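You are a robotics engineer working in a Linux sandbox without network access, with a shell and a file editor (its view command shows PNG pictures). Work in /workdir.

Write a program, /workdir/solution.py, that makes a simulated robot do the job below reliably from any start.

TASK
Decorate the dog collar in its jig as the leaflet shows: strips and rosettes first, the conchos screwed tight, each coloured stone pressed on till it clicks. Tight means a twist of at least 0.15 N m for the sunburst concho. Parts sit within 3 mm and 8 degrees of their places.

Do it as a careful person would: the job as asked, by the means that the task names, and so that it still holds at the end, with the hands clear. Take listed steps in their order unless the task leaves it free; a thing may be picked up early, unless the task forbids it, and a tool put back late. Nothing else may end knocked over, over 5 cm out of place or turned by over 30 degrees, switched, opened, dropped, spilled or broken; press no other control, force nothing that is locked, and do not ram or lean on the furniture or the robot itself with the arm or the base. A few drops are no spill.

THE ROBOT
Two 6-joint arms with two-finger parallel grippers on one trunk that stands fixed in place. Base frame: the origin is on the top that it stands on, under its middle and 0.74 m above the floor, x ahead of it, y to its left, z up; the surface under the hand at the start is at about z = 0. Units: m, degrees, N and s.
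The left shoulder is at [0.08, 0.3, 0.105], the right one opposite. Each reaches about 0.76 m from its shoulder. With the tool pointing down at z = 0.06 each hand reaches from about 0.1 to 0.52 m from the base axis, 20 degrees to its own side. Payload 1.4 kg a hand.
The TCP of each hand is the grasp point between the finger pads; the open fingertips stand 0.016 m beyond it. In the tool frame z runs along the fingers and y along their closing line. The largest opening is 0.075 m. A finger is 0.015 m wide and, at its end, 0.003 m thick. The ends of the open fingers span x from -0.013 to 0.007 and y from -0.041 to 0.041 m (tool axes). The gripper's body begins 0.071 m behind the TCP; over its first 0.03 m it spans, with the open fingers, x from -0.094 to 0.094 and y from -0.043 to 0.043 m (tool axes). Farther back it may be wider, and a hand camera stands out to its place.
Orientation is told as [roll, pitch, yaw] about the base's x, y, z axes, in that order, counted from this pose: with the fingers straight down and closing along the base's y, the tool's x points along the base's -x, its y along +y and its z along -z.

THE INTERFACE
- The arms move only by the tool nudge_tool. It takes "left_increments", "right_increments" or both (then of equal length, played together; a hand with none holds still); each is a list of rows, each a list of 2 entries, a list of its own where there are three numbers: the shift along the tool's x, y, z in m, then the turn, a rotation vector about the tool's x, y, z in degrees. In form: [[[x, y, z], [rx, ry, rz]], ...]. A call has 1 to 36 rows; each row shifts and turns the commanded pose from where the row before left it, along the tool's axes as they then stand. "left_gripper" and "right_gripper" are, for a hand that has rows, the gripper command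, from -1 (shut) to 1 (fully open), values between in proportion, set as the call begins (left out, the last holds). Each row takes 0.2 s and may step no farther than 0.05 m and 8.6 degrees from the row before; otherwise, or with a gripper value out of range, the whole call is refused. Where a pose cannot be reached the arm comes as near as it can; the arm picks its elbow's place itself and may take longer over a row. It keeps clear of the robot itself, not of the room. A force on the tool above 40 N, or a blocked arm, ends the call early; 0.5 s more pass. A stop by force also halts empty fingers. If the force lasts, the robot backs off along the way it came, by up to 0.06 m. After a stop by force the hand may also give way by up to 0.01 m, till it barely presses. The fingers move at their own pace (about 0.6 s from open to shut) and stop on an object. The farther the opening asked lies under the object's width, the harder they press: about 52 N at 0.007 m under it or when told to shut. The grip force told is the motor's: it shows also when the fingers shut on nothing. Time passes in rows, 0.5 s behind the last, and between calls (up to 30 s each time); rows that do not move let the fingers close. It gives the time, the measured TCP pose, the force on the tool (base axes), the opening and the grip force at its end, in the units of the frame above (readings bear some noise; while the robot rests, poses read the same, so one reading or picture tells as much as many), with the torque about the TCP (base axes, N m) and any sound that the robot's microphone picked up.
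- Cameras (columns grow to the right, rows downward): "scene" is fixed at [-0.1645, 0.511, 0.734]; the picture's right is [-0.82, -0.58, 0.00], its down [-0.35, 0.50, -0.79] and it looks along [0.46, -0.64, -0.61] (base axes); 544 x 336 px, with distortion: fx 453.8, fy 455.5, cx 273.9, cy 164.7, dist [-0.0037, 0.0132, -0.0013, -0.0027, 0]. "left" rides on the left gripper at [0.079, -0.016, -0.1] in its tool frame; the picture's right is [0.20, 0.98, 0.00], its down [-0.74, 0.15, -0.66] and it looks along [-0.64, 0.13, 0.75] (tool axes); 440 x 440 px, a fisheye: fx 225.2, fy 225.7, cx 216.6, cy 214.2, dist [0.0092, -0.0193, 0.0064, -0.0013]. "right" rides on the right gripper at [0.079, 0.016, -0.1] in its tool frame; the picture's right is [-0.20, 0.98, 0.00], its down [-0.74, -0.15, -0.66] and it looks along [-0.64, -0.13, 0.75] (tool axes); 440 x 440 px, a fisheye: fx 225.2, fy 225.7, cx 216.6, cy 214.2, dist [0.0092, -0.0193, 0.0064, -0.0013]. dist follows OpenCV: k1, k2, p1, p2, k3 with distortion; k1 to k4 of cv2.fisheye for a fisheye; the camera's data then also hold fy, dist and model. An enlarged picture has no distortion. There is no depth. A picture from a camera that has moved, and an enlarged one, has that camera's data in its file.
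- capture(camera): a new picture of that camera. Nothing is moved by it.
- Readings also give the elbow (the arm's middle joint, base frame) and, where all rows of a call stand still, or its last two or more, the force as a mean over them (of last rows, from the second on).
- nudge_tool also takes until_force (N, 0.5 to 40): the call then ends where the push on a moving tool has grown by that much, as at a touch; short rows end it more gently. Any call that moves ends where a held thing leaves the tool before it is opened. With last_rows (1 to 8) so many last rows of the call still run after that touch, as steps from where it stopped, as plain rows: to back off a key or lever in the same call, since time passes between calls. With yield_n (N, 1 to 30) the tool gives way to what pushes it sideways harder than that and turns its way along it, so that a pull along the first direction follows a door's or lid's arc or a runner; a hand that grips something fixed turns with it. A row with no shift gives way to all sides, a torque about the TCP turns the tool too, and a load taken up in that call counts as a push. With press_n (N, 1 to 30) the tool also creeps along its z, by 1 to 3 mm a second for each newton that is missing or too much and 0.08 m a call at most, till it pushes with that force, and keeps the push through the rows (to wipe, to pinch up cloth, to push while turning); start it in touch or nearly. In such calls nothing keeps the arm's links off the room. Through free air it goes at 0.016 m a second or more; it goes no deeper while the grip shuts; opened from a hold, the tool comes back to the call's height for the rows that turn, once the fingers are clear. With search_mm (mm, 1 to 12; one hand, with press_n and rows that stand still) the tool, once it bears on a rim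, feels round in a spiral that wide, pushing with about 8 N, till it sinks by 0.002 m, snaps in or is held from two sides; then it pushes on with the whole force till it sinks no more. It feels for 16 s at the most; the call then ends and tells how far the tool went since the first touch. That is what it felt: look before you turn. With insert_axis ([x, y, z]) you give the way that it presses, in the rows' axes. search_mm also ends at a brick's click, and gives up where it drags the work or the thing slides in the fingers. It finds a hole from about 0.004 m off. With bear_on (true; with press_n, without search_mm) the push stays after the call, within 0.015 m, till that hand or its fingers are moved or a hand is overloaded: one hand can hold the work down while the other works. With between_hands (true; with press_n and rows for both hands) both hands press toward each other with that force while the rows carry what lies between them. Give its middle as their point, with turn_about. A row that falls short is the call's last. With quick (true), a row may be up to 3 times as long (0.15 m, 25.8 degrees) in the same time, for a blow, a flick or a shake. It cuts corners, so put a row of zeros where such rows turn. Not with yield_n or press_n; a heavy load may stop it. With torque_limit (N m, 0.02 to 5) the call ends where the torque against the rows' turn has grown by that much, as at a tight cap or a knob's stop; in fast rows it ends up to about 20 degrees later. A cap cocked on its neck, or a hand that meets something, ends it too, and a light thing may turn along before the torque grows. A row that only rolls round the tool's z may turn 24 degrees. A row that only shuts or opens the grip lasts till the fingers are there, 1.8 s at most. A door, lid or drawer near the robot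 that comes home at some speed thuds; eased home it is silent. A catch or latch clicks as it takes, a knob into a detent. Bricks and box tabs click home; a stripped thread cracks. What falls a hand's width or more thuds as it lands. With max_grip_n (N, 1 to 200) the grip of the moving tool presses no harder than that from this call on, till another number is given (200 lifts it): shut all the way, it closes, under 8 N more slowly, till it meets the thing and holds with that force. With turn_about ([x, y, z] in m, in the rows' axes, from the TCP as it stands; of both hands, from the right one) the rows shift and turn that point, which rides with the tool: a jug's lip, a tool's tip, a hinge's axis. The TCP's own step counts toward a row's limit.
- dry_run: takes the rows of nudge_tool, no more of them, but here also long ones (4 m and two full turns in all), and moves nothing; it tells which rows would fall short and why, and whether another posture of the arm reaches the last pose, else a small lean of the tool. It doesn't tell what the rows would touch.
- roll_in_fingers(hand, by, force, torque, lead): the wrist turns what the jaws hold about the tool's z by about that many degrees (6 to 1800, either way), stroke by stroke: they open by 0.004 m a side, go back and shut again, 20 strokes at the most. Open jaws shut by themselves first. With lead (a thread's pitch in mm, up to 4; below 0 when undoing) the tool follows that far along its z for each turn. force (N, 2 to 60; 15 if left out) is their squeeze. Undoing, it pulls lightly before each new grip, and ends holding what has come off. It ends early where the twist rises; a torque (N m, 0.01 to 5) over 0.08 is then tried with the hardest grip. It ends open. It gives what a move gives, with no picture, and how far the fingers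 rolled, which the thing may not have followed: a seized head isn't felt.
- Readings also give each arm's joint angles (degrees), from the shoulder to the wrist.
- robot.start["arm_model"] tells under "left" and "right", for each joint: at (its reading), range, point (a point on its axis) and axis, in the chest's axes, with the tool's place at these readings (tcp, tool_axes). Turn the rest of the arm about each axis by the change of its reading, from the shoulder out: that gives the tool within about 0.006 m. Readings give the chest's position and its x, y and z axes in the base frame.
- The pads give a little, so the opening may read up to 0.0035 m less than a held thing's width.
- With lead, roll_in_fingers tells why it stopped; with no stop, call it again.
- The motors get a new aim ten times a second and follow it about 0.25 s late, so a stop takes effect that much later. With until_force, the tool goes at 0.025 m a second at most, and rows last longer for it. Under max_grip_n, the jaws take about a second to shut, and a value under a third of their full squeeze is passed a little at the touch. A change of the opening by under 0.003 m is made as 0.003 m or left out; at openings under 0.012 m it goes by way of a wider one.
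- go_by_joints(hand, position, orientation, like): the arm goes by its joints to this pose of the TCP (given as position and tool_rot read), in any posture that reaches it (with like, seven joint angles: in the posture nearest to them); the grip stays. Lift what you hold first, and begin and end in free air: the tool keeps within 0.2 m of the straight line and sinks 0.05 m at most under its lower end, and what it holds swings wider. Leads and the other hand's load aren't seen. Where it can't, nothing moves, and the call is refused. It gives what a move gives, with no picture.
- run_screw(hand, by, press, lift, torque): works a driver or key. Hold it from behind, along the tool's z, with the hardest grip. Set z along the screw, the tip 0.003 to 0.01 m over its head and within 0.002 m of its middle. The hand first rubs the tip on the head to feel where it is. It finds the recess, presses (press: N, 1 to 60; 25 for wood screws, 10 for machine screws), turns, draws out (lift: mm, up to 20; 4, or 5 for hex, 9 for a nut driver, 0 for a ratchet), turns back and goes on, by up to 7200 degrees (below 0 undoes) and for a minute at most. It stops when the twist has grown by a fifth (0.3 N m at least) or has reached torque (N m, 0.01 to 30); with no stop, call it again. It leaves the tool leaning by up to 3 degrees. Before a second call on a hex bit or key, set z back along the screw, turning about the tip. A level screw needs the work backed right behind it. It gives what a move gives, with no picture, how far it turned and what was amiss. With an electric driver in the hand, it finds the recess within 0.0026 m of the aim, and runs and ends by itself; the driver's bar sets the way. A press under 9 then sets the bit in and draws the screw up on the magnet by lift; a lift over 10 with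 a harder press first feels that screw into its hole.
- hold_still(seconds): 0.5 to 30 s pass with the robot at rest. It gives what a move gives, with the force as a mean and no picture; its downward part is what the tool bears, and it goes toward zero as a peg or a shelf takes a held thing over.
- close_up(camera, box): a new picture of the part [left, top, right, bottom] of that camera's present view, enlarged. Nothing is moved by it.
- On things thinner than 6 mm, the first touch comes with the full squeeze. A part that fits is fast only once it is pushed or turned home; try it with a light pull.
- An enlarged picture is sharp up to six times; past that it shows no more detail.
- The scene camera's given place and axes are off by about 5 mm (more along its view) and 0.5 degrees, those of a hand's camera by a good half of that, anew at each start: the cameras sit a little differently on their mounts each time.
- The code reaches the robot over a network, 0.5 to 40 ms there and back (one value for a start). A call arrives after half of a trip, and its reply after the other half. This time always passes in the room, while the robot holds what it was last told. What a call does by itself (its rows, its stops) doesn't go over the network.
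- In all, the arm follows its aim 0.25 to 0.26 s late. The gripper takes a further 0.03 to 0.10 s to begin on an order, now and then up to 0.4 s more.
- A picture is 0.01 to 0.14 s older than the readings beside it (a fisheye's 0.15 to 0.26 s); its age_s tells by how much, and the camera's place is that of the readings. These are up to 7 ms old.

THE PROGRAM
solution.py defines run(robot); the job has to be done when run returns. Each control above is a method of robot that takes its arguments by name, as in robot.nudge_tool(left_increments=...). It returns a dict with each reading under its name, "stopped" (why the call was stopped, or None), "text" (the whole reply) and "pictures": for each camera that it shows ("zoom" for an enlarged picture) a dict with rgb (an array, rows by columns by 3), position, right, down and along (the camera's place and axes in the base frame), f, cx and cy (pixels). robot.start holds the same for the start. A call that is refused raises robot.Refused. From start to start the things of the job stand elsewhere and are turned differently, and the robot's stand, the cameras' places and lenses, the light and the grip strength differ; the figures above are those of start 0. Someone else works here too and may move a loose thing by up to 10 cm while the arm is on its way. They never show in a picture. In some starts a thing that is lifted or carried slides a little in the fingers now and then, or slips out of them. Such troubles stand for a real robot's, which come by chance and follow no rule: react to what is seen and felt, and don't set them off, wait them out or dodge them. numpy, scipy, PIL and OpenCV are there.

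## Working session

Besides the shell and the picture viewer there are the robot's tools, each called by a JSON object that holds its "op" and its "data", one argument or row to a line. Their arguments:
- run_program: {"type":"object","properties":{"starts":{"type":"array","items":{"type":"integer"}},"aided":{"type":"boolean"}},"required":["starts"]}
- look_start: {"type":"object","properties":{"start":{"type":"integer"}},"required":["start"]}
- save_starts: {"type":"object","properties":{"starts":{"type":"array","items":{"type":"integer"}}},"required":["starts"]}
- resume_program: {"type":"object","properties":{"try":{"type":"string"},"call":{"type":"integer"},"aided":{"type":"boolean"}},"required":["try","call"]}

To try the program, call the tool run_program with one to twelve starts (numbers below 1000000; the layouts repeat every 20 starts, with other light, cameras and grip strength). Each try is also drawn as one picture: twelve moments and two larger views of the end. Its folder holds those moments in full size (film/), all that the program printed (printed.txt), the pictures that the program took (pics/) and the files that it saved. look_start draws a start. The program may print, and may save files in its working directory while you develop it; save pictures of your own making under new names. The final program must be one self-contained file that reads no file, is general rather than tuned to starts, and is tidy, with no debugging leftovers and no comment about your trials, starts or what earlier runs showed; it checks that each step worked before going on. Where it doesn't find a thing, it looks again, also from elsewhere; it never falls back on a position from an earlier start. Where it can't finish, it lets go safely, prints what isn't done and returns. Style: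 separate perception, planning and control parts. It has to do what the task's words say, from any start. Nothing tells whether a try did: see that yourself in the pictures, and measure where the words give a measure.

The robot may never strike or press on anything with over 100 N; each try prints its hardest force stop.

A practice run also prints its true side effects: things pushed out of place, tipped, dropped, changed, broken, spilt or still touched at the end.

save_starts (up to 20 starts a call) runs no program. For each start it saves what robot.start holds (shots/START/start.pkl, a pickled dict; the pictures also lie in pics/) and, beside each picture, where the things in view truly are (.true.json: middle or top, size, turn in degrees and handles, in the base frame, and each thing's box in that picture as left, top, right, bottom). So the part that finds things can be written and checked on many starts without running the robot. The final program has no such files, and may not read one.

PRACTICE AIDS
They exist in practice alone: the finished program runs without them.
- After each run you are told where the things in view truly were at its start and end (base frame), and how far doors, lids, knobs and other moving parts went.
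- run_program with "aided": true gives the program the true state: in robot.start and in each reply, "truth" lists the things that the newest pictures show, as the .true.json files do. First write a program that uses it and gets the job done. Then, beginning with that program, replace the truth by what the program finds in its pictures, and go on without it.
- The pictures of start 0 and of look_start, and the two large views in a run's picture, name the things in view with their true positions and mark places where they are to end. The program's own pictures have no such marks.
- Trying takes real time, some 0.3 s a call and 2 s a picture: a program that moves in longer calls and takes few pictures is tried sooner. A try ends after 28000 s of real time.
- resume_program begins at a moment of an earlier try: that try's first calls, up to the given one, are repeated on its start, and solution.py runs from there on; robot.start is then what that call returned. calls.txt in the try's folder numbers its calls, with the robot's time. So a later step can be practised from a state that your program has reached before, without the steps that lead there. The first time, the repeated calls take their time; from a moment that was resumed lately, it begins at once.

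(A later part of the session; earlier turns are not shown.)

```bash
cd /workdir && ls && wc -l src/*.py && cat src/g_job.py
```

```text
build.sh
dev
looks.pkl
mont.py
pics
runs
shots
solution.py
src
start0
truth20.txt
verbose.txt
   218 src/a_base.py
   407 src/b_shapes.py
   357 src/c_picture.py
   357 src/d_parts.py
   341 src/e_plan.py
   204 src/f_hand.py
   332 src/g_job.py
  2216 total


class Job:
    """Does the leaflet's steps in their order, one hand at a time."""

    PASSES = 14
    SQUEEZE = {"strip": 15, "rosette": 15, "concho": 25, "stone": 200}
    # The twist, as it reads with the wrist's friction, that tells of a concho's bearing on
    # its rosette, and the twist that it is tightened to.
    SNUG, TIGHT = 0.13, 0.33

    def __init__(self, robot):
        self.robot, self.seats = robot, leaflet_steps()
        bench = self.find_bench()
        self.hands = [Hand(robot, name, bench) for name in HANDS]
        self.scene = Scene(nearest_x=0.112 - bench[0, 3])
        self.planner = Planner(self.scene, self.hands)
        self.hand, self.rounds = None, 0

    def find_bench(self):
        for attempt in range(4):
            reply = self.robot.capture(camera="scene") if attempt else self.robot.start
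            picture = Picture(reply["pictures"]["scene"])
            bench, score = find_bench(Look([picture], picture.stated_pose))
            if score > 0.25:
                return bench
        raise Trouble("the jig isn't in view")

    # ---- moving and looking

    def go(self, hand, tool):
        """Takes the hand to the pose, after the other one has made way."""
        if self.hand not in (None, hand):
            self.go(self.hand, self.planner.parking(self.hand))
        self.hand = hand
        route = self.planner.route(hand, tool)
        if route is None:
            raise Trouble(f"the {hand.name} hand has no way to its goal")
        hand.travel(*route)

    def look(self, close_up=None):
        return self.hand.look(self.scene.landmarks, close_up)

    def take_in(self, look, sure=None):
        self.scene.update(look, partial(self.hand.enlarge, look), sure)

    def survey(self):
        """Shows each hand's camera the bench and its own fingers, and finds the parts."""
        views = list(self.planner.views(0))
        for hand in self.hands:
            hand.jump(shifted(hand.tool, [-0.03, 0, 0]))
            fingers = []
            for view in [view for owner, view in views if owner is hand]:
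                self.go(hand, view)
                look = self.look()
                if len(fingers) < 3:
                    fingers.append(hand.finger_pictures())
                if look.fit:
                    self.take_in(look)
            mount = fit_mount(fingers, hand.opening, hand.model.mount)
            if mount is not None:
                hand.model.mount = mount
            self.look()

    def search(self, seat):
        """Looks over the table till a part for the seat is found; gives a grasp at it."""
        for _ in range(3):
            self.rounds += 1
            views = list(self.planner.views(self.rounds))
            while views:
                hand, view = views.pop(int(np.argmin([np.linalg.norm(
                    view[:2, 3] - self.hand.tool[:2, 3]) + (hand is not self.hand) for hand, view in views])))
                self.go(hand, view)
                self.take_in(self.look())
                grasp = self.planner.grasp(seat)
                if grasp:
                    return grasp
        raise Lost(f"no {seat.shape.colour} {seat.shape.name} was found within reach")

    # ---- taking a part and putting it down

    def approach(self, seat):
        """Brings a hand over a part for the seat that it sees there; gives the grasp."""
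        seen = None
        for _ in range(8):
            grasp = self.planner.grasp(seat) or self.search(seat)
            hover = shifted(grasp.tool, 0.025 * UP)
            step = difference(hover, grasp.hand.tool)
            if (grasp.part is seen and grasp.hand is self.hand and np.linalg.norm(step[:2]) < 0.015
                    and np.linalg.norm(step[3:]) < 35 * DEG):
                return grasp
            self.go(grasp.hand, hover)
            self.hand.set_opening(grasp.opening)
            look = self.look(grasp.part.close_up)
            seen = grasp.part if self.scene.refresh(look, grasp.part) else None
            self.take_in(look, seen)
        raise Trouble(f"no {seat.shape.name} stayed in sight")

    def take(self, grasp):
        """Shuts the fingers on the part, which they hover over."""
        hand, part = grasp.hand, grasp.part
        part.misses.append((hand.name, grasp.tool[:3, :3]))
        if abs(hand.opening - grasp.opening) > 2 * MM:
            hand.set_opening(grasp.opening)
        tips = apply(grasp.tool, Gripper.skin(grasp.opening))[:, 2].min()
        hand.settle(shifted(grasp.tool, (min(part.solid.top - tips, 14 * MM) + 3 * MM) * UP))
        before = part.frame
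        if not self.scene.refresh(self.look(part.close_up), part):
            raise Trouble(f"the {part.shape.name} is no longer under the hand")
        change = difference(part.frame, before)
        if np.linalg.norm(change[:3]) > 4 * MM or angle_between(part.frame[:3, 2], before[:3, 2]) > 0.2:
            raise Trouble(f"the {part.shape.name} doesn't lie as it seemed to")
        tool = grasp.tool if part.shape.name == "strip" else shifted(
            before @ inverse(grasp.grip), part.middle - Part(part.shape, before).middle)
        hand.glide(shifted(tool, -0.6 * MM * UP))
        if hand.tool[2, 3] > tool[2, 3] + 2 * MM:
            raise Trouble(f"the fingers didn't get down beside the {part.shape.name}")
        hand.shut(self.SQUEEZE[part.shape.name])
        if not hand.has(part.shape):
            raise Trouble(f"the fingers missed the {part.shape.name}")
        part.misses.pop()
        self.scene.loose.remove(part)
        hand.held = between_pads(Part(part.shape, inverse(hand.tool) @ part.frame, part.misses))

    def check_held(self, look):
        """Finds the part in the fingers anew, as it may have slid."""
        hand = self.hand
        held = hand.has(hand.held.shape) and find_held(
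            Look(look.pictures, hand.model.mount, hand.blockers()), hand.held)
        if not held:
            raise Trouble(f"the {hand.held.shape.name} isn't in the fingers as it was")
        hand.held.frame = held.frame

    def let_go(self):
        """Opens the fingers a little, lifts them clear, and gives the part as it was left."""
        hand, part = self.hand, self.hand.carried
        hand.held = None
        hand.set_opening(2 * part.shape.RADIUS + Planner.SPARE)
        hand.rise(0.027)
        return part

    def put_down(self, seat):
        """Sets the held part on a free place from which it can be taken for the seat."""
        hand = self.hand
        tool = self.planner.resting_place(hand, seat)
        if tool is None:
            raise Trouble(f"there is no free place for the {hand.held.shape.name}")
        floor = (Part(hand.held.shape, tool @ hand.held.frame)).solid.corners[:, 2].min()
        self.go(hand, shifted(tool, 0.015 * UP))
        look = self.look(hand.carried.close_up)
        with suppress(Trouble):
            self.check_held(look)
        lowest = Part(hand.held.shape, tool @ hand.held.frame).solid.corners[:, 2].min()
        hand.glide(shifted(tool, (floor - lowest - 0.5 * MM) * UP))
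        part = self.let_go()
        self.scene.loose.append(part)
        look = self.look(part.close_up)
        self.take_in(look, part if self.scene.refresh(look, part) else None)

    # ---- setting a part on its seat

    def sight(self, seat):
        """Finds the collar and the held part anew; gives the look and the part's place on it."""
        part = self.hand.carried
        look = self.look((part.middle - 5 * MM * UP, max(part.shape.SPAN + 8 * MM, 0.033)))
        self.check_held(look)
        self.scene.find_collar(look, seat.y)
        return look, apply(inverse(self.scene.collar_pose), self.hand.carried.frame[:3, 3])

    def held_yaw(self, seat):
        """The yaw of the held part on the seat: a strip's is that of the pins."""
        yaw = yaw_of(inverse(self.scene.seated(seat).frame) @ self.hand.carried.frame)
        return yaw - wrapped(yaw, np.pi) if seat.shape.name == "strip" else yaw

    def holding(self, seat, height):
        return self.planner.holding(self.hand.held.frame, seat, self.held_yaw(seat), height)

    def thread(self, seat, yaw):
        """Lowers the held part onto the seat's pin."""
        hand = self.hand
        self.go(hand, self.planner.holding(hand.held.frame, seat, yaw, seat.entry + 0.015))
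        look, _ = self.sight(seat)
        if seat.base and not self.scene.find_on(look, seat.base):
            self.doubted = seat.base
            raise Trouble(f"{seat.base} isn't seen in its place")
        hand.settle(self.holding(seat, seat.entry + 2.5 * MM), tries=3)
        self.sight(seat)
        hand.glide(self.holding(seat, seat.entry - 4 * MM))
        for radius in (1.5 * MM, 2.5 * MM, 3.5 * MM, None):
            _, place = self.sight(seat)
            if place[2] < seat.entry - 1.5 * MM and np.hypot(place[0], place[1] - seat.y) < 1.6 * MM:
                return
            if radius:
                hand.swirl(self.holding(seat, seat.entry - 3.5 * MM), radius)
        raise Trouble(f"the {seat.shape.name} didn't find its pin")

    def snap(self, seat):
        """Presses the held stone home; tells whether it clicked."""
        hand = self.hand
        hand.glide(self.holding(seat, seat.height))
        hand.press((15, 22, 30), lambda: "snap" in hand.heard)
        return "snap" in hand.heard

    def stroke(self, seat, height, snug):
        """Turns the held concho clockwise as far as the wrist goes; gives the twist reached."""
        hand, grip = self.hand, self.hand.held.frame
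        sweep = self.planner.sweep(hand, grip, seat)
        if sweep is None:
            return 0.0
        middle = (sweep[0] + sweep[1]) / 2
        yaw, twist, firm = middle + wrapped(self.held_yaw(seat) - middle), 0.0, False
        while yaw > sweep[1] + 1 * DEG and twist < self.TIGHT:
            if snug and not firm:
                hand.shut(200)
                firm = True
            step = min(yaw - sweep[1], (4 if snug else 15) * DEG)
            hand.follow([self.planner.holding(grip, seat, turn, height)
                         for turn in np.linspace(yaw, yaw - step, 4)])
            yaw, twist = yaw - step, hand.twist
            snug = twist > self.SNUG
        hand.play([hand.joints] * 2)
        return twist

    def screw(self, seat):
        """Screws the held concho down, stroke by stroke; tells whether it came tight."""
        hand, height, twist = self.hand, seat.height + 0.7 * MM, 0.0
        grip = self.planner.usual_grip(seat.shape)
        sweep = self.planner.sweep(hand, grip, seat)
        for _ in range(20 if sweep else 0):
            twist = self.stroke(seat, height - 0.7 * MM, twist > self.SNUG)
            if twist >= self.TIGHT:
                return True
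            held, hand.held = hand.held, None
            hand.set_opening(2 * seat.shape.RADIUS + 10 * MM)
            start = self.planner.holding(grip, seat, sweep[0], seat.height)
            back = np.linspace(wrapped(tool_yaw(hand.tool) - tool_yaw(start) + 2.5) - 2.5, 0, 36)
            clear = hand.tool[2, 3] - start[2, 3] + seat.height + 1.5 * MM
            hand.follow([self.planner.holding(grip, seat, sweep[0] + turn, clear) for turn in back])
            look = self.look((self.scene.seated(seat).middle, 0.033))
            self.scene.find_collar(look, seat.y)
            part = self.scene.find_on(look, seat)
            if part is None:
                raise Trouble("the concho has left its post")
            height = apply(inverse(self.scene.collar_pose), part.frame[:3, 3])[2]
            hand.settle(self.planner.holding(grip, seat, sweep[0], height), tries=1)
            hand.shut(self.SQUEEZE["concho"])
            hand.held = Part(seat.shape, grip, held.misses)
            if not hand.has(seat.shape):
                raise Trouble("the fingers missed the concho on its post")
        return False

    def fasten(self, seat):
        """Takes the part that is held on its pin home, lets go, and checks that it sits."""
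        hand, fast = self.hand, True
        try:
            if seat.shape.name == "concho":
                fast = self.screw(seat)
            elif seat.shape.name == "stone":
                fast = self.snap(seat)
            else:
                hand.glide(self.holding(seat, seat.height + 0.6 * MM))
        finally:
            if hand.held:
                self.let_go()
        look = self.look((self.scene.seated(seat).middle, max(seat.shape.SPAN + 10 * MM, 0.033)))
        self.scene.find_collar(look, seat.y)
        part = self.scene.find_on(look, seat)
        if part and fast and (inverse(self.scene.seated(seat).frame) @ part.frame)[2, 3] < 1.5 * MM:
            self.scene.filled.append(seat)
        else:
            self.scene.loose += [part] if part else []
            raise Trouble(f"{seat} doesn't sit yet")

    # ---- the whole

    def work_on(self, seat):
        """Takes a part for the seat and either fastens it there or sets it down more handily."""
        grasp = self.approach(seat)
        hand, part = grasp.hand, grasp.part
        self.take(grasp)
        hand.heard = ""
        if not self.scene.is_on(part, seat):
            hand.rise(0.021)
            suits = part.shape.colour == seat.shape.colour
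            yaw = self.planner.seating(hand, seat) if suits else None
            if yaw is None:
                return self.put_down(seat)
            self.thread(seat, yaw)
        return self.fasten(seat)

    def recover(self, seat):
        """Frees the hand after a trouble, and looks at what has become of things."""
        hand = self.hand
        if hand.held and hand.opening < 5 * MM:
            hand.held = None
        if not hand.held:
            hand.set_opening(max(hand.opening + 5 * MM, 0.02))
        hand.rise(0.03)
        hand.jump(self.planner.reachable(hand, shifted(hand.tool, 5 * MM * UP)))
        if hand.held:
            self.put_down(seat)
        else:
            self.take_in(self.look())

    def finish(self):
        for seat in self.seats:
            for _ in range(self.PASSES):
                if seat in self.scene.filled:
                    break
                try:
                    self.work_on(seat)
                except (Trouble, self.robot.Refused) as trouble:
                    print(f"{seat}: {trouble}")
                    self.recover(seat)
            if seat not in self.scene.filled:
                return


class Lost(Exception):
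    """A part is nowhere to be found."""


def run(robot):
    job = Job(robot)
    job.survey()
    try:
        job.finish()
    except Lost as reason:
        print(reason)
    job.go(job.hand, job.planner.parking(job.hand))
    undone = [str(seat) for seat in job.seats if seat not in job.scene.filled]
    print("Not done: " + "; ".join(undone) if undone else "The collar is decorated.")
```

```bash
cd /workdir && cat src/f_hand.py src/e_plan.py
```

```text
# ======================================================================================
# Control
# ======================================================================================

class Trouble(Exception):
    """A step didn't go as planned."""


class Hand:
    """One arm with its gripper and camera. Tool poses are true ones, in the bench frame.

    held is the part in the fingers, with its pose in the tool's frame.
    """

    # The angle by which friction holds each joint off its aim, and each joint's stiffness.
    SLACK = np.array([0.3, 0.8, 0.5, 0.62, 0.58, 0.42]) * DEG
    STIFFNESS = np.array([80.0, 80.0, 80.0, 10.0, 10.0, 10.0])
    MOST_ROWS = 36

    def __init__(self, robot, name, bench):
        self.robot, self.name = robot, name
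        self.chain = Chain(robot.start, name)
        self.heard, self.held = "", None
        self.read(robot.start)
        self.aim, self.bias = self.joints, np.zeros(6)
        self.lens = Picture(robot.start["pictures"][name])
        mount = inverse(self.chain.forward(self.joints)) @ self.lens.stated_pose
        self.model = ArmModel(self.chain, inverse(bench), mount)

    # ---- readings

    def read(self, reply):
        told = Rotation.from_euler("xyz", reply[self.name + "_tool_rot"], degrees=True)
        rounded = np.array(reply[self.name + "_joint angles"])[Chain.JOINTS] * DEG
        exact = self.chain.backward(
            pose(reply[self.name + "_position"], told.as_matrix() @ TOOL_DOWN), rounded)
        self.joints = rounded if exact is None else exact
        self.opening = reply[self.name + "_opening"]
        self.heard += str(reply.get("heard") or "")
        self.reply = reply

    @property
    def tool(self):
        return self.model.tool(self.joints)

    def joints_for(self, tool, near=None):
        joints = self.model.joints_for(tool, self.joints if near is None else near)
        if joints is None or self.chain.margin(joints) < 0:
            raise Trouble(f"the {self.name} hand can't reach a pose")
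        return joints

    @property
    def twist(self):
        """The torque about the vertical that resists a clockwise turn."""
        return self.reply[self.name + "_ft_torque"][2]

    @property
    def carried(self):
        return Part(self.held.shape, self.tool @ self.held.frame, self.held.misses)

    def has(self, shape):
        return -5 * MM < self.opening - 2 * shape.RADIUS < 2 * MM

    # ---- moves

    def jump(self, tool):
        """Goes to the pose by the robot's own path, which also tells what the arm aims at."""
        aim = self.joints_for(tool)
        goal = self.chain.forward(aim)
        turn = Rotation.from_matrix(goal[:3, :3] @ TOOL_DOWN).as_euler("xyz", degrees=True)
        self.read(self.robot.go_by_joints(hand=self.name, position=goal[:3, 3].tolist(),
                                          orientation=turn.tolist()))
        self.aim = aim

    def play(self, postures, **options):
        """Aims the joints at these postures in turn, 0.2 s each."""
        for first in range(0, len(postures), self.MOST_ROWS):
            chunk = postures[first:first + self.MOST_ROWS]
            frames = [self.chain.forward(joints) for joints in [self.aim, *chunk]]
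            steps = [inverse(last) @ frame for last, frame in zip(frames, frames[1:])]
            rows = [[step[:3, 3].tolist(), (rotation_vector(step[:3, :3]) / DEG).tolist()]
                    for step in steps]
            self.read(self.robot.nudge_tool(**{self.name + "_increments": rows}, **options))
            self.aim = self.joints if self.reply["stopped"] else chunk[-1]
            if self.reply["stopped"]:
                raise Trouble(f"the {self.name} hand was stopped: {self.reply['stopped']}")

    def travel(self, *tools, stride=0.03):
        postures = [self.aim]
        for tool in tools:
            postures += self.chain.ramp(postures[-1], self.model.joints_for(tool), stride)
        self.play(postures[1:] + [postures[-1]])
        if np.linalg.norm(difference(tools[-1], self.tool)[:3]) > 0.015:
            raise Trouble(f"the {self.name} hand fell short of its goal")

    def rise(self, height):
        """Goes straight up, slowly, as far as the joints allow."""
        postures, start = [self.aim], self.model.tool(self.aim)
        for rise in np.arange(3 * MM, height + 1 * MM, 3 * MM):
            joints = self.model.joints_for(shifted(start, rise * UP), postures[-1])
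            if joints is not None and self.chain.margin(joints) > 0:
                postures.append(joints)
        self.play(postures + [postures[-1]])

    def quiver(self, joints, strengths):
        """Swings of all joints across their slack that leave the tool's place nearly still."""
        swings = np.array(list(product((1, -1), repeat=6))[:32]) * self.SLACK
        shifts = swings @ self.model.jacobian(joints)[:3].T
        swing = swings[np.linalg.norm(shifts * [1, 1, 2], axis=1).argmin()]
        return np.outer(strengths * (-1) ** (np.arange(len(strengths)) // 2), swing)

    def shake_along(self, postures, swings=12):
        """Follows the postures with a quiver that ebbs at the last, so that friction can't hold."""
        strengths = np.r_[np.full(len(postures), 1.7), np.repeat(np.linspace(1.7, 0.6, swings), 2), 0, 0]
        postures = np.vstack([postures, np.tile(postures[-1], (2 * swings + 2, 1))])
        self.play(postures + self.quiver(postures[-1], strengths))

    def settle(self, tool, tolerance=0.6 * MM, tries=2):
        """Brings the tool to a nearby pose in free air, as exactly as the joints allow."""
        goal = self.joints_for(tool)
        for _ in range(tries):
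            self.shake_along(self.chain.ramp(self.aim, goal + self.bias, 5 * MM, 4 * DEG), 14)
            self.bias = np.clip(self.bias + 0.4 * (goal - self.joints), -0.5 * DEG, 0.5 * DEG)
            if np.linalg.norm(difference(tool, self.tool)[:3]) < tolerance:
                break

    def glide(self, tool):
        """Creeps to a nearby pose; a thing that is met on the way can guide the hand."""
        self.shake_along(self.chain.ramp(self.aim, self.joints_for(tool) + self.bias, 0.6 * MM, 1 * DEG))

    def swirl(self, tool, radius):
        """Circles about the pose, ever wider and in again, so that a hole may find its pin."""
        goal, shares = self.joints_for(tool) + self.bias, np.arange(1, 49) / 48
        angles, radii = shares * 7 * np.pi, radius * np.abs(np.sin(np.pi * shares ** 1.5)) ** 0.7
        aside = np.c_[radii * np.cos(angles), radii * np.sin(angles)]
        self.shake_along(self.aim + np.outer(np.minimum(1, 4 * shares), goal - self.aim)
                         + aside @ np.linalg.inv(self.model.jacobian(goal))[:, :2].T, 10)

    def follow(self, tools):
        """Passes through closely spaced poses, each joint leading by its slack."""
        postures = [self.joints]
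        for tool in tools:
            postures.append(self.joints_for(tool, postures[-1]))
        postures = np.array(postures[1:])
        lead = 0.8 * self.SLACK * np.clip(np.gradient(postures, axis=0) / (0.1 * DEG), -1, 1)
        self.play([*(postures + lead)[1:], postures[-1] + lead[-1]])

    def press(self, forces, done):
        """Pushes down with each of these forces in turn till done() holds, and lets up."""
        rest, last = self.aim, 0.0
        per_newton = -self.model.jacobian(self.joints)[2] / self.STIFFNESS
        for force in forces:
            if not done():
                self.shake_along(rest + np.outer(np.linspace(last, force, 8), per_newton), 4)
                last = force
        self.play(rest + np.outer(np.linspace(last, 0.0, 4), per_newton))

    def set_opening(self, opening, **options):
        command = float(np.clip(2 * opening / Gripper.FULL_OPENING - 1, -1, 1))
        self.play([self.aim] * 5, **{self.name + "_gripper": command}, **options)

    def shut(self, force):
        self.set_opening(0.0, max_grip_n=force)
        self.play([self.aim] * 4)

    # ---- pictures

    def blockers(self):
        frame = inverse(self.model.mount)
        return [(solid, frame) for solid in Gripper.fingers(self.opening) + [Gripper.BODY]]

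    def zoom(self, camera, point, radius):
        """An enlarged picture of a ball about the point, for the camera at that pose."""
        local = apply(inverse(camera), point)
        size = float(self.lens.size.min())
        half = np.clip(self.lens.focal[0] * radius / np.linalg.norm(local), size / 12, size / 4)
        middle = np.clip(self.lens.project(local), half, size - half)
        box = np.r_[middle - half, middle + half].tolist()
        return Picture(self.robot.close_up(camera=self.name, box=box)["pictures"]["zoom"])

    def look(self, landmarks, close_up=None):
        """Takes a wide picture, maybe an enlarged one too, and finds where the camera is."""
        tool, blockers = self.tool, self.blockers()
        camera = tool @ self.model.mount
        pictures = [Picture(self.robot.capture(camera=self.name)["pictures"][self.name])]
        if close_up:
            pictures.append(self.zoom(camera, *close_up))
        if self.held:
            blockers.append((self.held.shape.solid, inverse(self.model.mount) @ self.held.frame))
        look = Look(pictures, camera, blockers)
        look.fit = locate_camera(look, tool[:3, 3], self.model.uncertainty(self.joints), landmarks)
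        if look.fit:
            self.model.learn(self.joints, look.camera, look.fit.information)
        return look

    def enlarge(self, look, point, radius):
        return Look([look.pictures[0], self.zoom(look.camera, point, radius)], look.camera,
                    look.blockers)

    def finger_pictures(self):
        return [self.zoom(self.model.mount, np.array([0, side * self.opening / 2, 3 * MM]), 0.026)
                for side in (-1, 1)]


# ======================================================================================
# Planning
# ======================================================================================

def cheapest(options, further_cost, limit):
    """The (cost, option) that costs least with its further cost, which is found only at need.

    further_cost(option, allowance) gives that cost and the option as it is to be told.
    """
    best = (limit, None)
    for cost, option in sorted(options, key=lambda pair: pair[0]):
        if cost >= best[0]:
            break
        more, option = further_cost(option, best[0] - cost)
        if cost + more < best[0]:
            best = (cost + more, option)
    return best


def tool_axes(yaw, pitch=0.0, roll=0.0):
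    """Fingers down, turned about the vertical, then about the closing line and across it."""
    return rotation(yaw * UP) @ rotation([0, pitch, 0]) @ rotation([roll, 0, 0]) @ TOOL_DOWN


def tool_yaw(tool):
    return yaw_of(tool @ pose(axes=TOOL_DOWN))


def between_pads(held):
    """The part as the pads will hold it: midway between them and square to them."""
    frame, across = held.frame, np.array([0.0, 1.0, 0.0])
    square = turn_onto(frame[:3, 2], frame[:3, 2] * (1 - across))
    if held.shape.name == "strip":
        square = turn_onto(frame[:3, 0], across * np.sign(frame[1, 0]))
    twist = np.r_[-held.middle * across, rotation_vector(square)]
    return Part(held.shape, motion(twist, held.middle) @ frame, held.misses)


@dataclass
class Grasp:
    """A way to take a part; grip is the part's pose in the tool's frame."""

    hand: object
    part: Part
    grip: np.ndarray
    opening: float

    @property
    def tool(self):
        return self.part.frame @ inverse(self.grip)


class Planner:
    """Chooses grasps, places and routes that the arms reach and that keep clear of things.

    A cost of 1 is a small drawback, one of 10 as bad as putting a part down in between.
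    """

    CRUISE, LANE, SPARE = 0.075, 0.09, 5 * MM
    MOST_TILT = 12 * DEG
    PITCHES = np.array([0, 6, -6, 12, -12, 20, -20, 28, -28, 35, -35, 40, -40, 44, -44]) * DEG
    # The leaflets lean back behind the board; nothing of them stands before this plane.
    LEAFLET = (np.array([0.24, 0.0, 0.0]), unit([-1.0, 0.0, 0.58]))
    # How far the fingertips reach past the middle of a part's wall, the best first.
    DEPTHS = {"stone": (1.4, 0.4, -0.8), "concho": (0.8, -0.2, -1.2),
              "rosette": (2.0, 1.2, 0.6), "strip": (1.5, 1.0, 0.6)}

    def __init__(self, scene, hands):
        self.scene, self.hands = scene, hands

    # ---- what a pose costs

    def heading(self, hand, point):
        return unit((point - apply(hand.model.base, hand.chain.points[0])) * [1, 1, 0])

    def crowding(self, hand, joints):
        """The cost of coming near the leaflets, the other hand and the robot's own body."""
        tool, told = hand.model.tool(joints), hand.chain.forward(joints)
        wrist = apply(tool, Gripper.WRIST)
        bulk = np.vstack([apply(tool, np.vstack([Gripper.PALM, Gripper.CAMERA, Gripper.TIP * UP])),
                          wrist + 0.08 * self.heading(hand, wrist)])
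        leaflet = ((bulk - self.LEAFLET[0]) @ self.LEAFLET[1]).min()
        other = min(Gripper.BODY.distance(apply(inverse(idle.tool), bulk)).min()
                    for idle in self.hands if idle is not hand)
        foot = hand.chain.points[0, :2]
        palm = apply(told, Gripper.skin(0.04))[:, :2]
        lens = apply(told, hand.model.mount[:3, 3])[:2]
        body = min(np.linalg.norm(palm[:-1] - foot, axis=1).min() - 0.052,
                   np.linalg.norm(lens - foot) - 0.09, np.linalg.norm(palm, axis=1).min() - 0.055)
        return (max(0.0, 6 * MM - leaflet) / (5 * MM)) ** 2 + (max(0.0, 0.04 - other) / 0.01) ** 2 \
            + (max(0.0, 5 * MM - body) / (2 * MM)) ** 2

    def reach_cost(self, hand, tool, rise):
        """The cost of the arm's postures from this pose to one that much higher."""
        joints = hand.model.joints_for(tool)
        above = None if joints is None else hand.model.joints_for(shifted(tool, rise * UP), joints)
        margin = -1 if above is None else min(hand.chain.margin(joints), hand.chain.margin(above))
        if margin < 1.5 * DEG:
            return np.inf
        return max(0.0, 2 - margin / (3 * DEG)) + self.crowding(hand, joints)

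    def touch_cost(self, tool, openings, solids):
        """The cost of the hand's coming near these low things; above them it may come nearer."""
        points = apply(tool, np.vstack([Gripper.skin(opening) for opening in openings]))
        points = points[points[:, 2] < 0.04]
        both = np.vstack([points, points + 3 * MM * UP])
        gaps = np.min([solid.distance(both) for solid in solids], axis=0) / MM
        return 8 * max(0.0, 0.3 - gaps.min()) + 0.6 * max(0.0, 3.3 - gaps[len(points):].min()) ** 2

    def solids_near(self, point, **which):
        return [solid for solid in self.scene.solids(**which) if solid.distance(point[None])[0] < 0.15]

    # ---- grasps

    def grip_for(self, shape, axes, depth, offset=0.0, along=0.0):
        """The pose in the tool's frame of a part whose axes there are given."""
        point = np.array([offset, 0, Gripper.TIP - depth * MM])
        return pose(point, axes) @ pose([0, -along, -shape.WAIST])

    def usual_grip(self, shape):
        turn = rotation(np.pi / 2 * UP) if shape.name == "strip" else np.eye(3)
        return self.grip_for(shape, TOOL_DOWN @ turn, self.DEPTHS[shape.name][0])

    def approaches(self, hand, part, direct):
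        """The tool's orientations that grip the part by its wall, each with its own cost."""
        axis, strip = part.frame[:3, 2], part.shape.name == "strip"
        across = part.frame[:3, 0] if strip else np.cross(UP, axis)
        first = np.arctan2(-across[0], across[1]) if strip or np.linalg.norm(across) > 0.1 else 0.0
        for yaw in wrapped(first + np.arange(0, 360, 180 if strip else 15) * DEG):
            aligned = np.arctan2(axis @ rotation(yaw * UP)[:, 0], axis[2])
            for pitch, roll in product([*self.PITCHES, np.clip(aligned, -0.7, 0.7)], (0, -0.1, 0.1)):
                axes = tool_axes(yaw, pitch, roll)
                skew, tilt = abs(axes[:, 1] @ axis), abs(wrapped(aligned - pitch))
                if skew > 0.2:
                    continue
                cost = (0.5 * (pitch / (20 * DEG)) ** 2 + 100 * skew ** 2 + 5 * abs(roll)
                        + 0.3 * (yaw / (90 * DEG)) ** 2)
                if direct and tilt < self.MOST_TILT:
                    cost += 1.5 * (tilt / self.MOST_TILT) ** 2
                else:
                    cost += 10 + tilt / (20 * DEG) + max(0.0, tilt - 70 * DEG) / (3 * DEG)
                cost += sum(1 + 3 * (name == hand.name and np.trace(missed.T @ axes) > 2.85)
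                            for name, missed in part.misses)
                yield cost, axes

    def best_grip(self, hand, part, axes, solids, allowance):
        """The cost and the grasp at this orientation whose fingers have the most room."""
        shape, width = part.shape, 2 * part.shape.RADIUS
        shifts = ([(0, along * MM) for along in (0, -8, 8, -16, 16, -24, 24)] if shape.name == "strip"
                  else [(offset * MM, 0) for offset in (0, -2.5, 2.5)])
        options = [(0.8 * rank + abs(offset) / (2.5 * MM) + abs(along) / (25 * MM) + narrow,
                    (depth, offset, along, width + spare))
                   for (rank, depth), (offset, along), (narrow, spare) in product(
                       enumerate(self.DEPTHS[shape.name]), shifts, ((0, 10 * MM), (0.8, 6 * MM)))]

        def touch(option, _):
            grip = self.grip_for(shape, axes.T @ part.frame[:3, :3], *option[:3])
            grasp = Grasp(hand, part, grip, option[3])
            return self.touch_cost(grasp.tool, (grasp.opening, width), solids), grasp

        return cheapest(options, touch, allowance)

    def grasp(self, seat):
        """The best grasp at a known part that suits the seat, or None."""
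        options, solids = [], {}
        serves = {hand: bool(self.seatings(hand, self.usual_grip(seat.shape), seat))
                  for hand in self.hands}
        parts = [part for part in self.scene.loose if part.shape.name == seat.shape.name
                 and (part.shape.colour == seat.shape.colour
                      or part.shape.name == "stone" and part.tilt > 100 * DEG)]
        for part in [part for part in parts if self.scene.is_on(part, seat)] or parts:
            solids[part] = self.solids_near(part.middle, without=part)
            for hand in self.hands:
                far = np.linalg.norm(apply(inverse(hand.model.base), part.middle)[:2]
                                     - hand.chain.points[0, :2])
                way = np.linalg.norm(part.middle - hand.tool[:3, 3]) + abs(part.middle[1] - seat.y)
                options += [(cost + 2 * way + 20 * max(0.0, far - 0.36), (hand, part, axes))
                            for cost, axes in self.approaches(hand, part, serves[hand]) if far < 0.56]

        def further_cost(option, allowance):
            hand, part, axes = option
            tool = pose(part.middle - (Gripper.TIP + 2 * MM) * axes[:, 2], axes)
            reach = self.reach_cost(hand, tool, part.shape.HEIGHT + 5 * MM)
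            touch, grasp = self.best_grip(hand, part, axes, solids[part], allowance - reach)
            return (np.inf, None) if grasp is None else (reach + touch, grasp)

        self.last_cost, grasp = cheapest(options, further_cost, 90)
        return grasp

    # ---- places

    def holding(self, grip, seat, yaw, height):
        """The tool's pose that holds the part over the seat, turned by yaw from its own turn."""
        place = self.scene.seated(seat).frame
        return place @ pose((height - seat.height) * UP, rotation(yaw * UP)) @ inverse(grip)

    def seatings(self, hand, grip, seat):
        """The part's yaws on the seat that the hand can hold, with their costs, anticlockwise."""
        shape = seat.shape
        if angle_between(grip[:3, 2], -UP) > self.MOST_TILT + 4 * DEG:
            return []
        level = self.holding(grip, seat, 0.0, seat.height)
        ahead = yaw_of(pose(axes=turn_onto([1, 0, 0], self.heading(hand, level[:3, 3]))))
        step = shape.period if shape.name in ("strip", "rosette") else 15 * DEG
        middle = np.round((ahead - tool_yaw(level)) / step)
        solids, found = self.solids_near(level[:3, 3]), []
        for yaw in (middle + np.arange(-np.ceil(2 / step), np.ceil(2 / step) + 1)) * step:
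            tool = self.holding(grip, seat, yaw, seat.height + 1 * MM)
            cost = self.reach_cost(hand, tool, seat.entry - seat.height + 5 * MM)
            cost += self.touch_cost(tool, (2 * shape.RADIUS + self.SPARE,), solids)
            if cost < 25 and abs(yaw + tool_yaw(level) - ahead) < 2.2:
                found.append((cost, yaw))
        return found

    def seating(self, hand, seat):
        """The yaw at which to set the held part on its seat, or None."""
        grip = hand.held.frame
        if seat.shape.name == "concho":
            sweep = self.sweep(hand, grip, seat)
            return sweep and sweep[0]

        def turning(yaw):
            turn = tool_yaw(self.holding(grip, seat, yaw, seat.height))
            return 0.2 * abs(turn - tool_yaw(hand.tool)) + 0.4 * abs(turn)

        found = [(cost + turning(yaw), yaw) for cost, yaw in self.seatings(hand, grip, seat)]
        return min(found)[1] if found else None

    def sweep(self, hand, grip, seat):
        """The first and last yaw of the longest clockwise stroke about the seat, or None."""
        runs = []
        for cost, yaw in self.seatings(hand, grip, seat):
            if cost < 3:
                joined = runs and yaw - runs[-1][0] < 16 * DEG
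                runs.append((yaw, runs[-1][1] if joined else yaw))
        return max(runs, key=lambda run: run[0] - run[1], default=None)

    def resting_place(self, hand, seat):
        """The tool's pose that sets the held part down, as upright as may be, for the seat."""
        held, scene = hand.held, self.scene
        usual = self.usual_grip(held.shape)
        takers = [other for other in self.hands
                  if self.seatings(other, self.usual_grip(seat.shape), seat)] or self.hands
        on_board = level_grid((0.08, 0.16), (-0.24, 0.23), 0.02, Bench.BOARD[2]).reshape(-1, 3)
        beside = level_grid((0.08, 0.16), (0.03, 0.09), 0.02, 0.0).reshape(-1, 3)
        spots = np.vstack([on_board, beside + [0, Bench.BOARD[1][1], 0],
                           beside * [1, -1, 1] + [0, Bench.BOARD[1][0], 0]])
        length = np.outer(np.linspace(-1, 1, 9), [0, held.shape.SPAN - held.shape.RADIUS, 0])
        turns = []
        for yaw, pitch in product(np.arange(-180, 180, 30) * DEG, self.PITCHES):
            part = Part(held.shape, pose(axes=tool_axes(yaw, pitch)) @ held.frame)
            if held.shape.name != "strip" or abs(part.frame[1, 1]) > 0.9:
                turns.append((part.tilt / (6 * DEG) + 0.5 * (pitch / (20 * DEG)) ** 2 + 0.1 * abs(yaw),
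                              (tool_axes(yaw, pitch), part)))
        least = min(cost for cost, _ in turns)
        turns = [(cost - least, turn) for cost, turn in turns]

        def crowded(spot):
            room = min(solid.distance(spot + length + 3 * MM * UP).min() for solid in scene.solids()
                       if solid.top > spot[2] + 1 * MM) - held.shape.RADIUS
            return (max(0.0, 0.02 - room) / (5 * MM)) ** 2

        def best_turn(spot, allowance):
            solids = self.solids_near(spot)
            taking = min(self.reach_cost(taker, shifted(pose(axes=rotation(yaw * UP)) @ inverse(usual), spot),
                                         0.03) for taker in takers for yaw in (0, np.pi))

            def cost_of(turn, _):
                axes, part = turn
                under = np.r_[part.middle[:2], part.solid.corners[:, 2].min()]
                tool = pose(spot - under, axes)
                cost = self.touch_cost(shifted(tool, 1 * MM * UP), (2 * held.shape.RADIUS + self.SPARE,),
                                       solids)
                return cost + self.reach_cost(hand, tool, 0.02), tool

            cost, tool = cheapest(turns, cost_of, allowance - taking)
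            return (np.inf, None) if tool is None else (cost + taking, tool)

        options = [(crowded(spot) + 3 * np.linalg.norm(spot - hand.tool[:3, 3]) + abs(spot[1] - seat.y),
                    spot) for spot in spots]
        self.last_cost, tool = cheapest(options, best_turn, 40)
        return tool

    # ---- routes and views

    def reachable(self, hand, tool):
        """The pose, leant outward as far as the arm needs to reach it; None if that fails."""
        axis = np.cross(self.heading(hand, tool[:3, 3]), UP)
        for lean in np.arange(0, 45, 3) * DEG:
            leant = pose(tool[:3, 3], rotation(lean * axis) @ tool[:3, :3])
            joints = hand.model.joints_for(leant)
            if joints is not None and hand.chain.margin(joints) > 1 * DEG:
                return leant
        return None

    def route(self, hand, goal):
        """The poses by way of which the hand goes to the goal; None if it can't."""
        def raised(tool):
            return shifted(tool, max(0.0, self.CRUISE - tool[2, 3]) * UP)

        def in_lane(tool):
            place = np.r_[self.LANE, raised(tool)[1:3, 3]]
            swing = turn_onto(self.heading(hand, tool[:3, 3]), self.heading(hand, place))
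            return pose(place, swing @ rotation(tool_yaw(tool) * UP) @ TOOL_DOWN)

        def cost_of(tools, _):
            tools = [self.reachable(hand, tool) for tool in tools]
            if any(tool is None for tool in tools):
                return np.inf, None
            postures = [hand.joints]
            for tool in tools:
                postures += hand.chain.ramp(postures[-1], hand.model.joints_for(tool))
            return max(self.crowding(hand, joints) for joints in postures), tools

        start = hand.tool
        options = [(0.5 * len(lanes), [raised(start), *map(in_lane, lanes), raised(goal), goal])
                   for lanes in ((), (start,), (goal,), (start, goal))]
        step = difference(goal, start)
        if np.linalg.norm(step[:2]) < 0.015 and np.linalg.norm(step[3:]) < 20 * DEG:
            options.append((-0.1, [goal]))
        return cheapest(options, cost_of, np.inf)[1]

    def views(self, round_number):
        """Hands and poses from which all of the table is seen; each round looks from elsewhere."""
        aside, nearer = ((0, 0), (0.045, 0.025), (-0.035, -0.02), (0.02, 0.05))[round_number % 4]
        places = ([(0.13, y) for y in (-0.275, -0.165, -0.055, 0.055, 0.165, 0.275)]
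                  + [(0.035, y) for y in (0.24, 0.08, -0.08, -0.24)])
        for x, y in places:
            tool = pose([x - nearer, y + aside, 0.15], tool_axes(0.0, -3 * DEG))
            hand = self.hands[int(apply(inverse(self.hands[0].model.base), tool[:3, 3])[1] > 0)]
            for yaw in (0.0, 60 * DEG, -60 * DEG):
                view = self.reachable(hand, tool @ pose(axes=rotation(yaw * UP)))
                if view is not None and self.crowding(hand, hand.model.joints_for(view)) < 6:
                    yield hand, view
                    break

    def parking(self, hand):
        place = apply(hand.model.base, np.r_[0.25, 1.03 * hand.chain.points[0, 1], 0.14])
        return pose([place[0], min(place[1], 0.47), 0.14], TOOL_DOWN)
```

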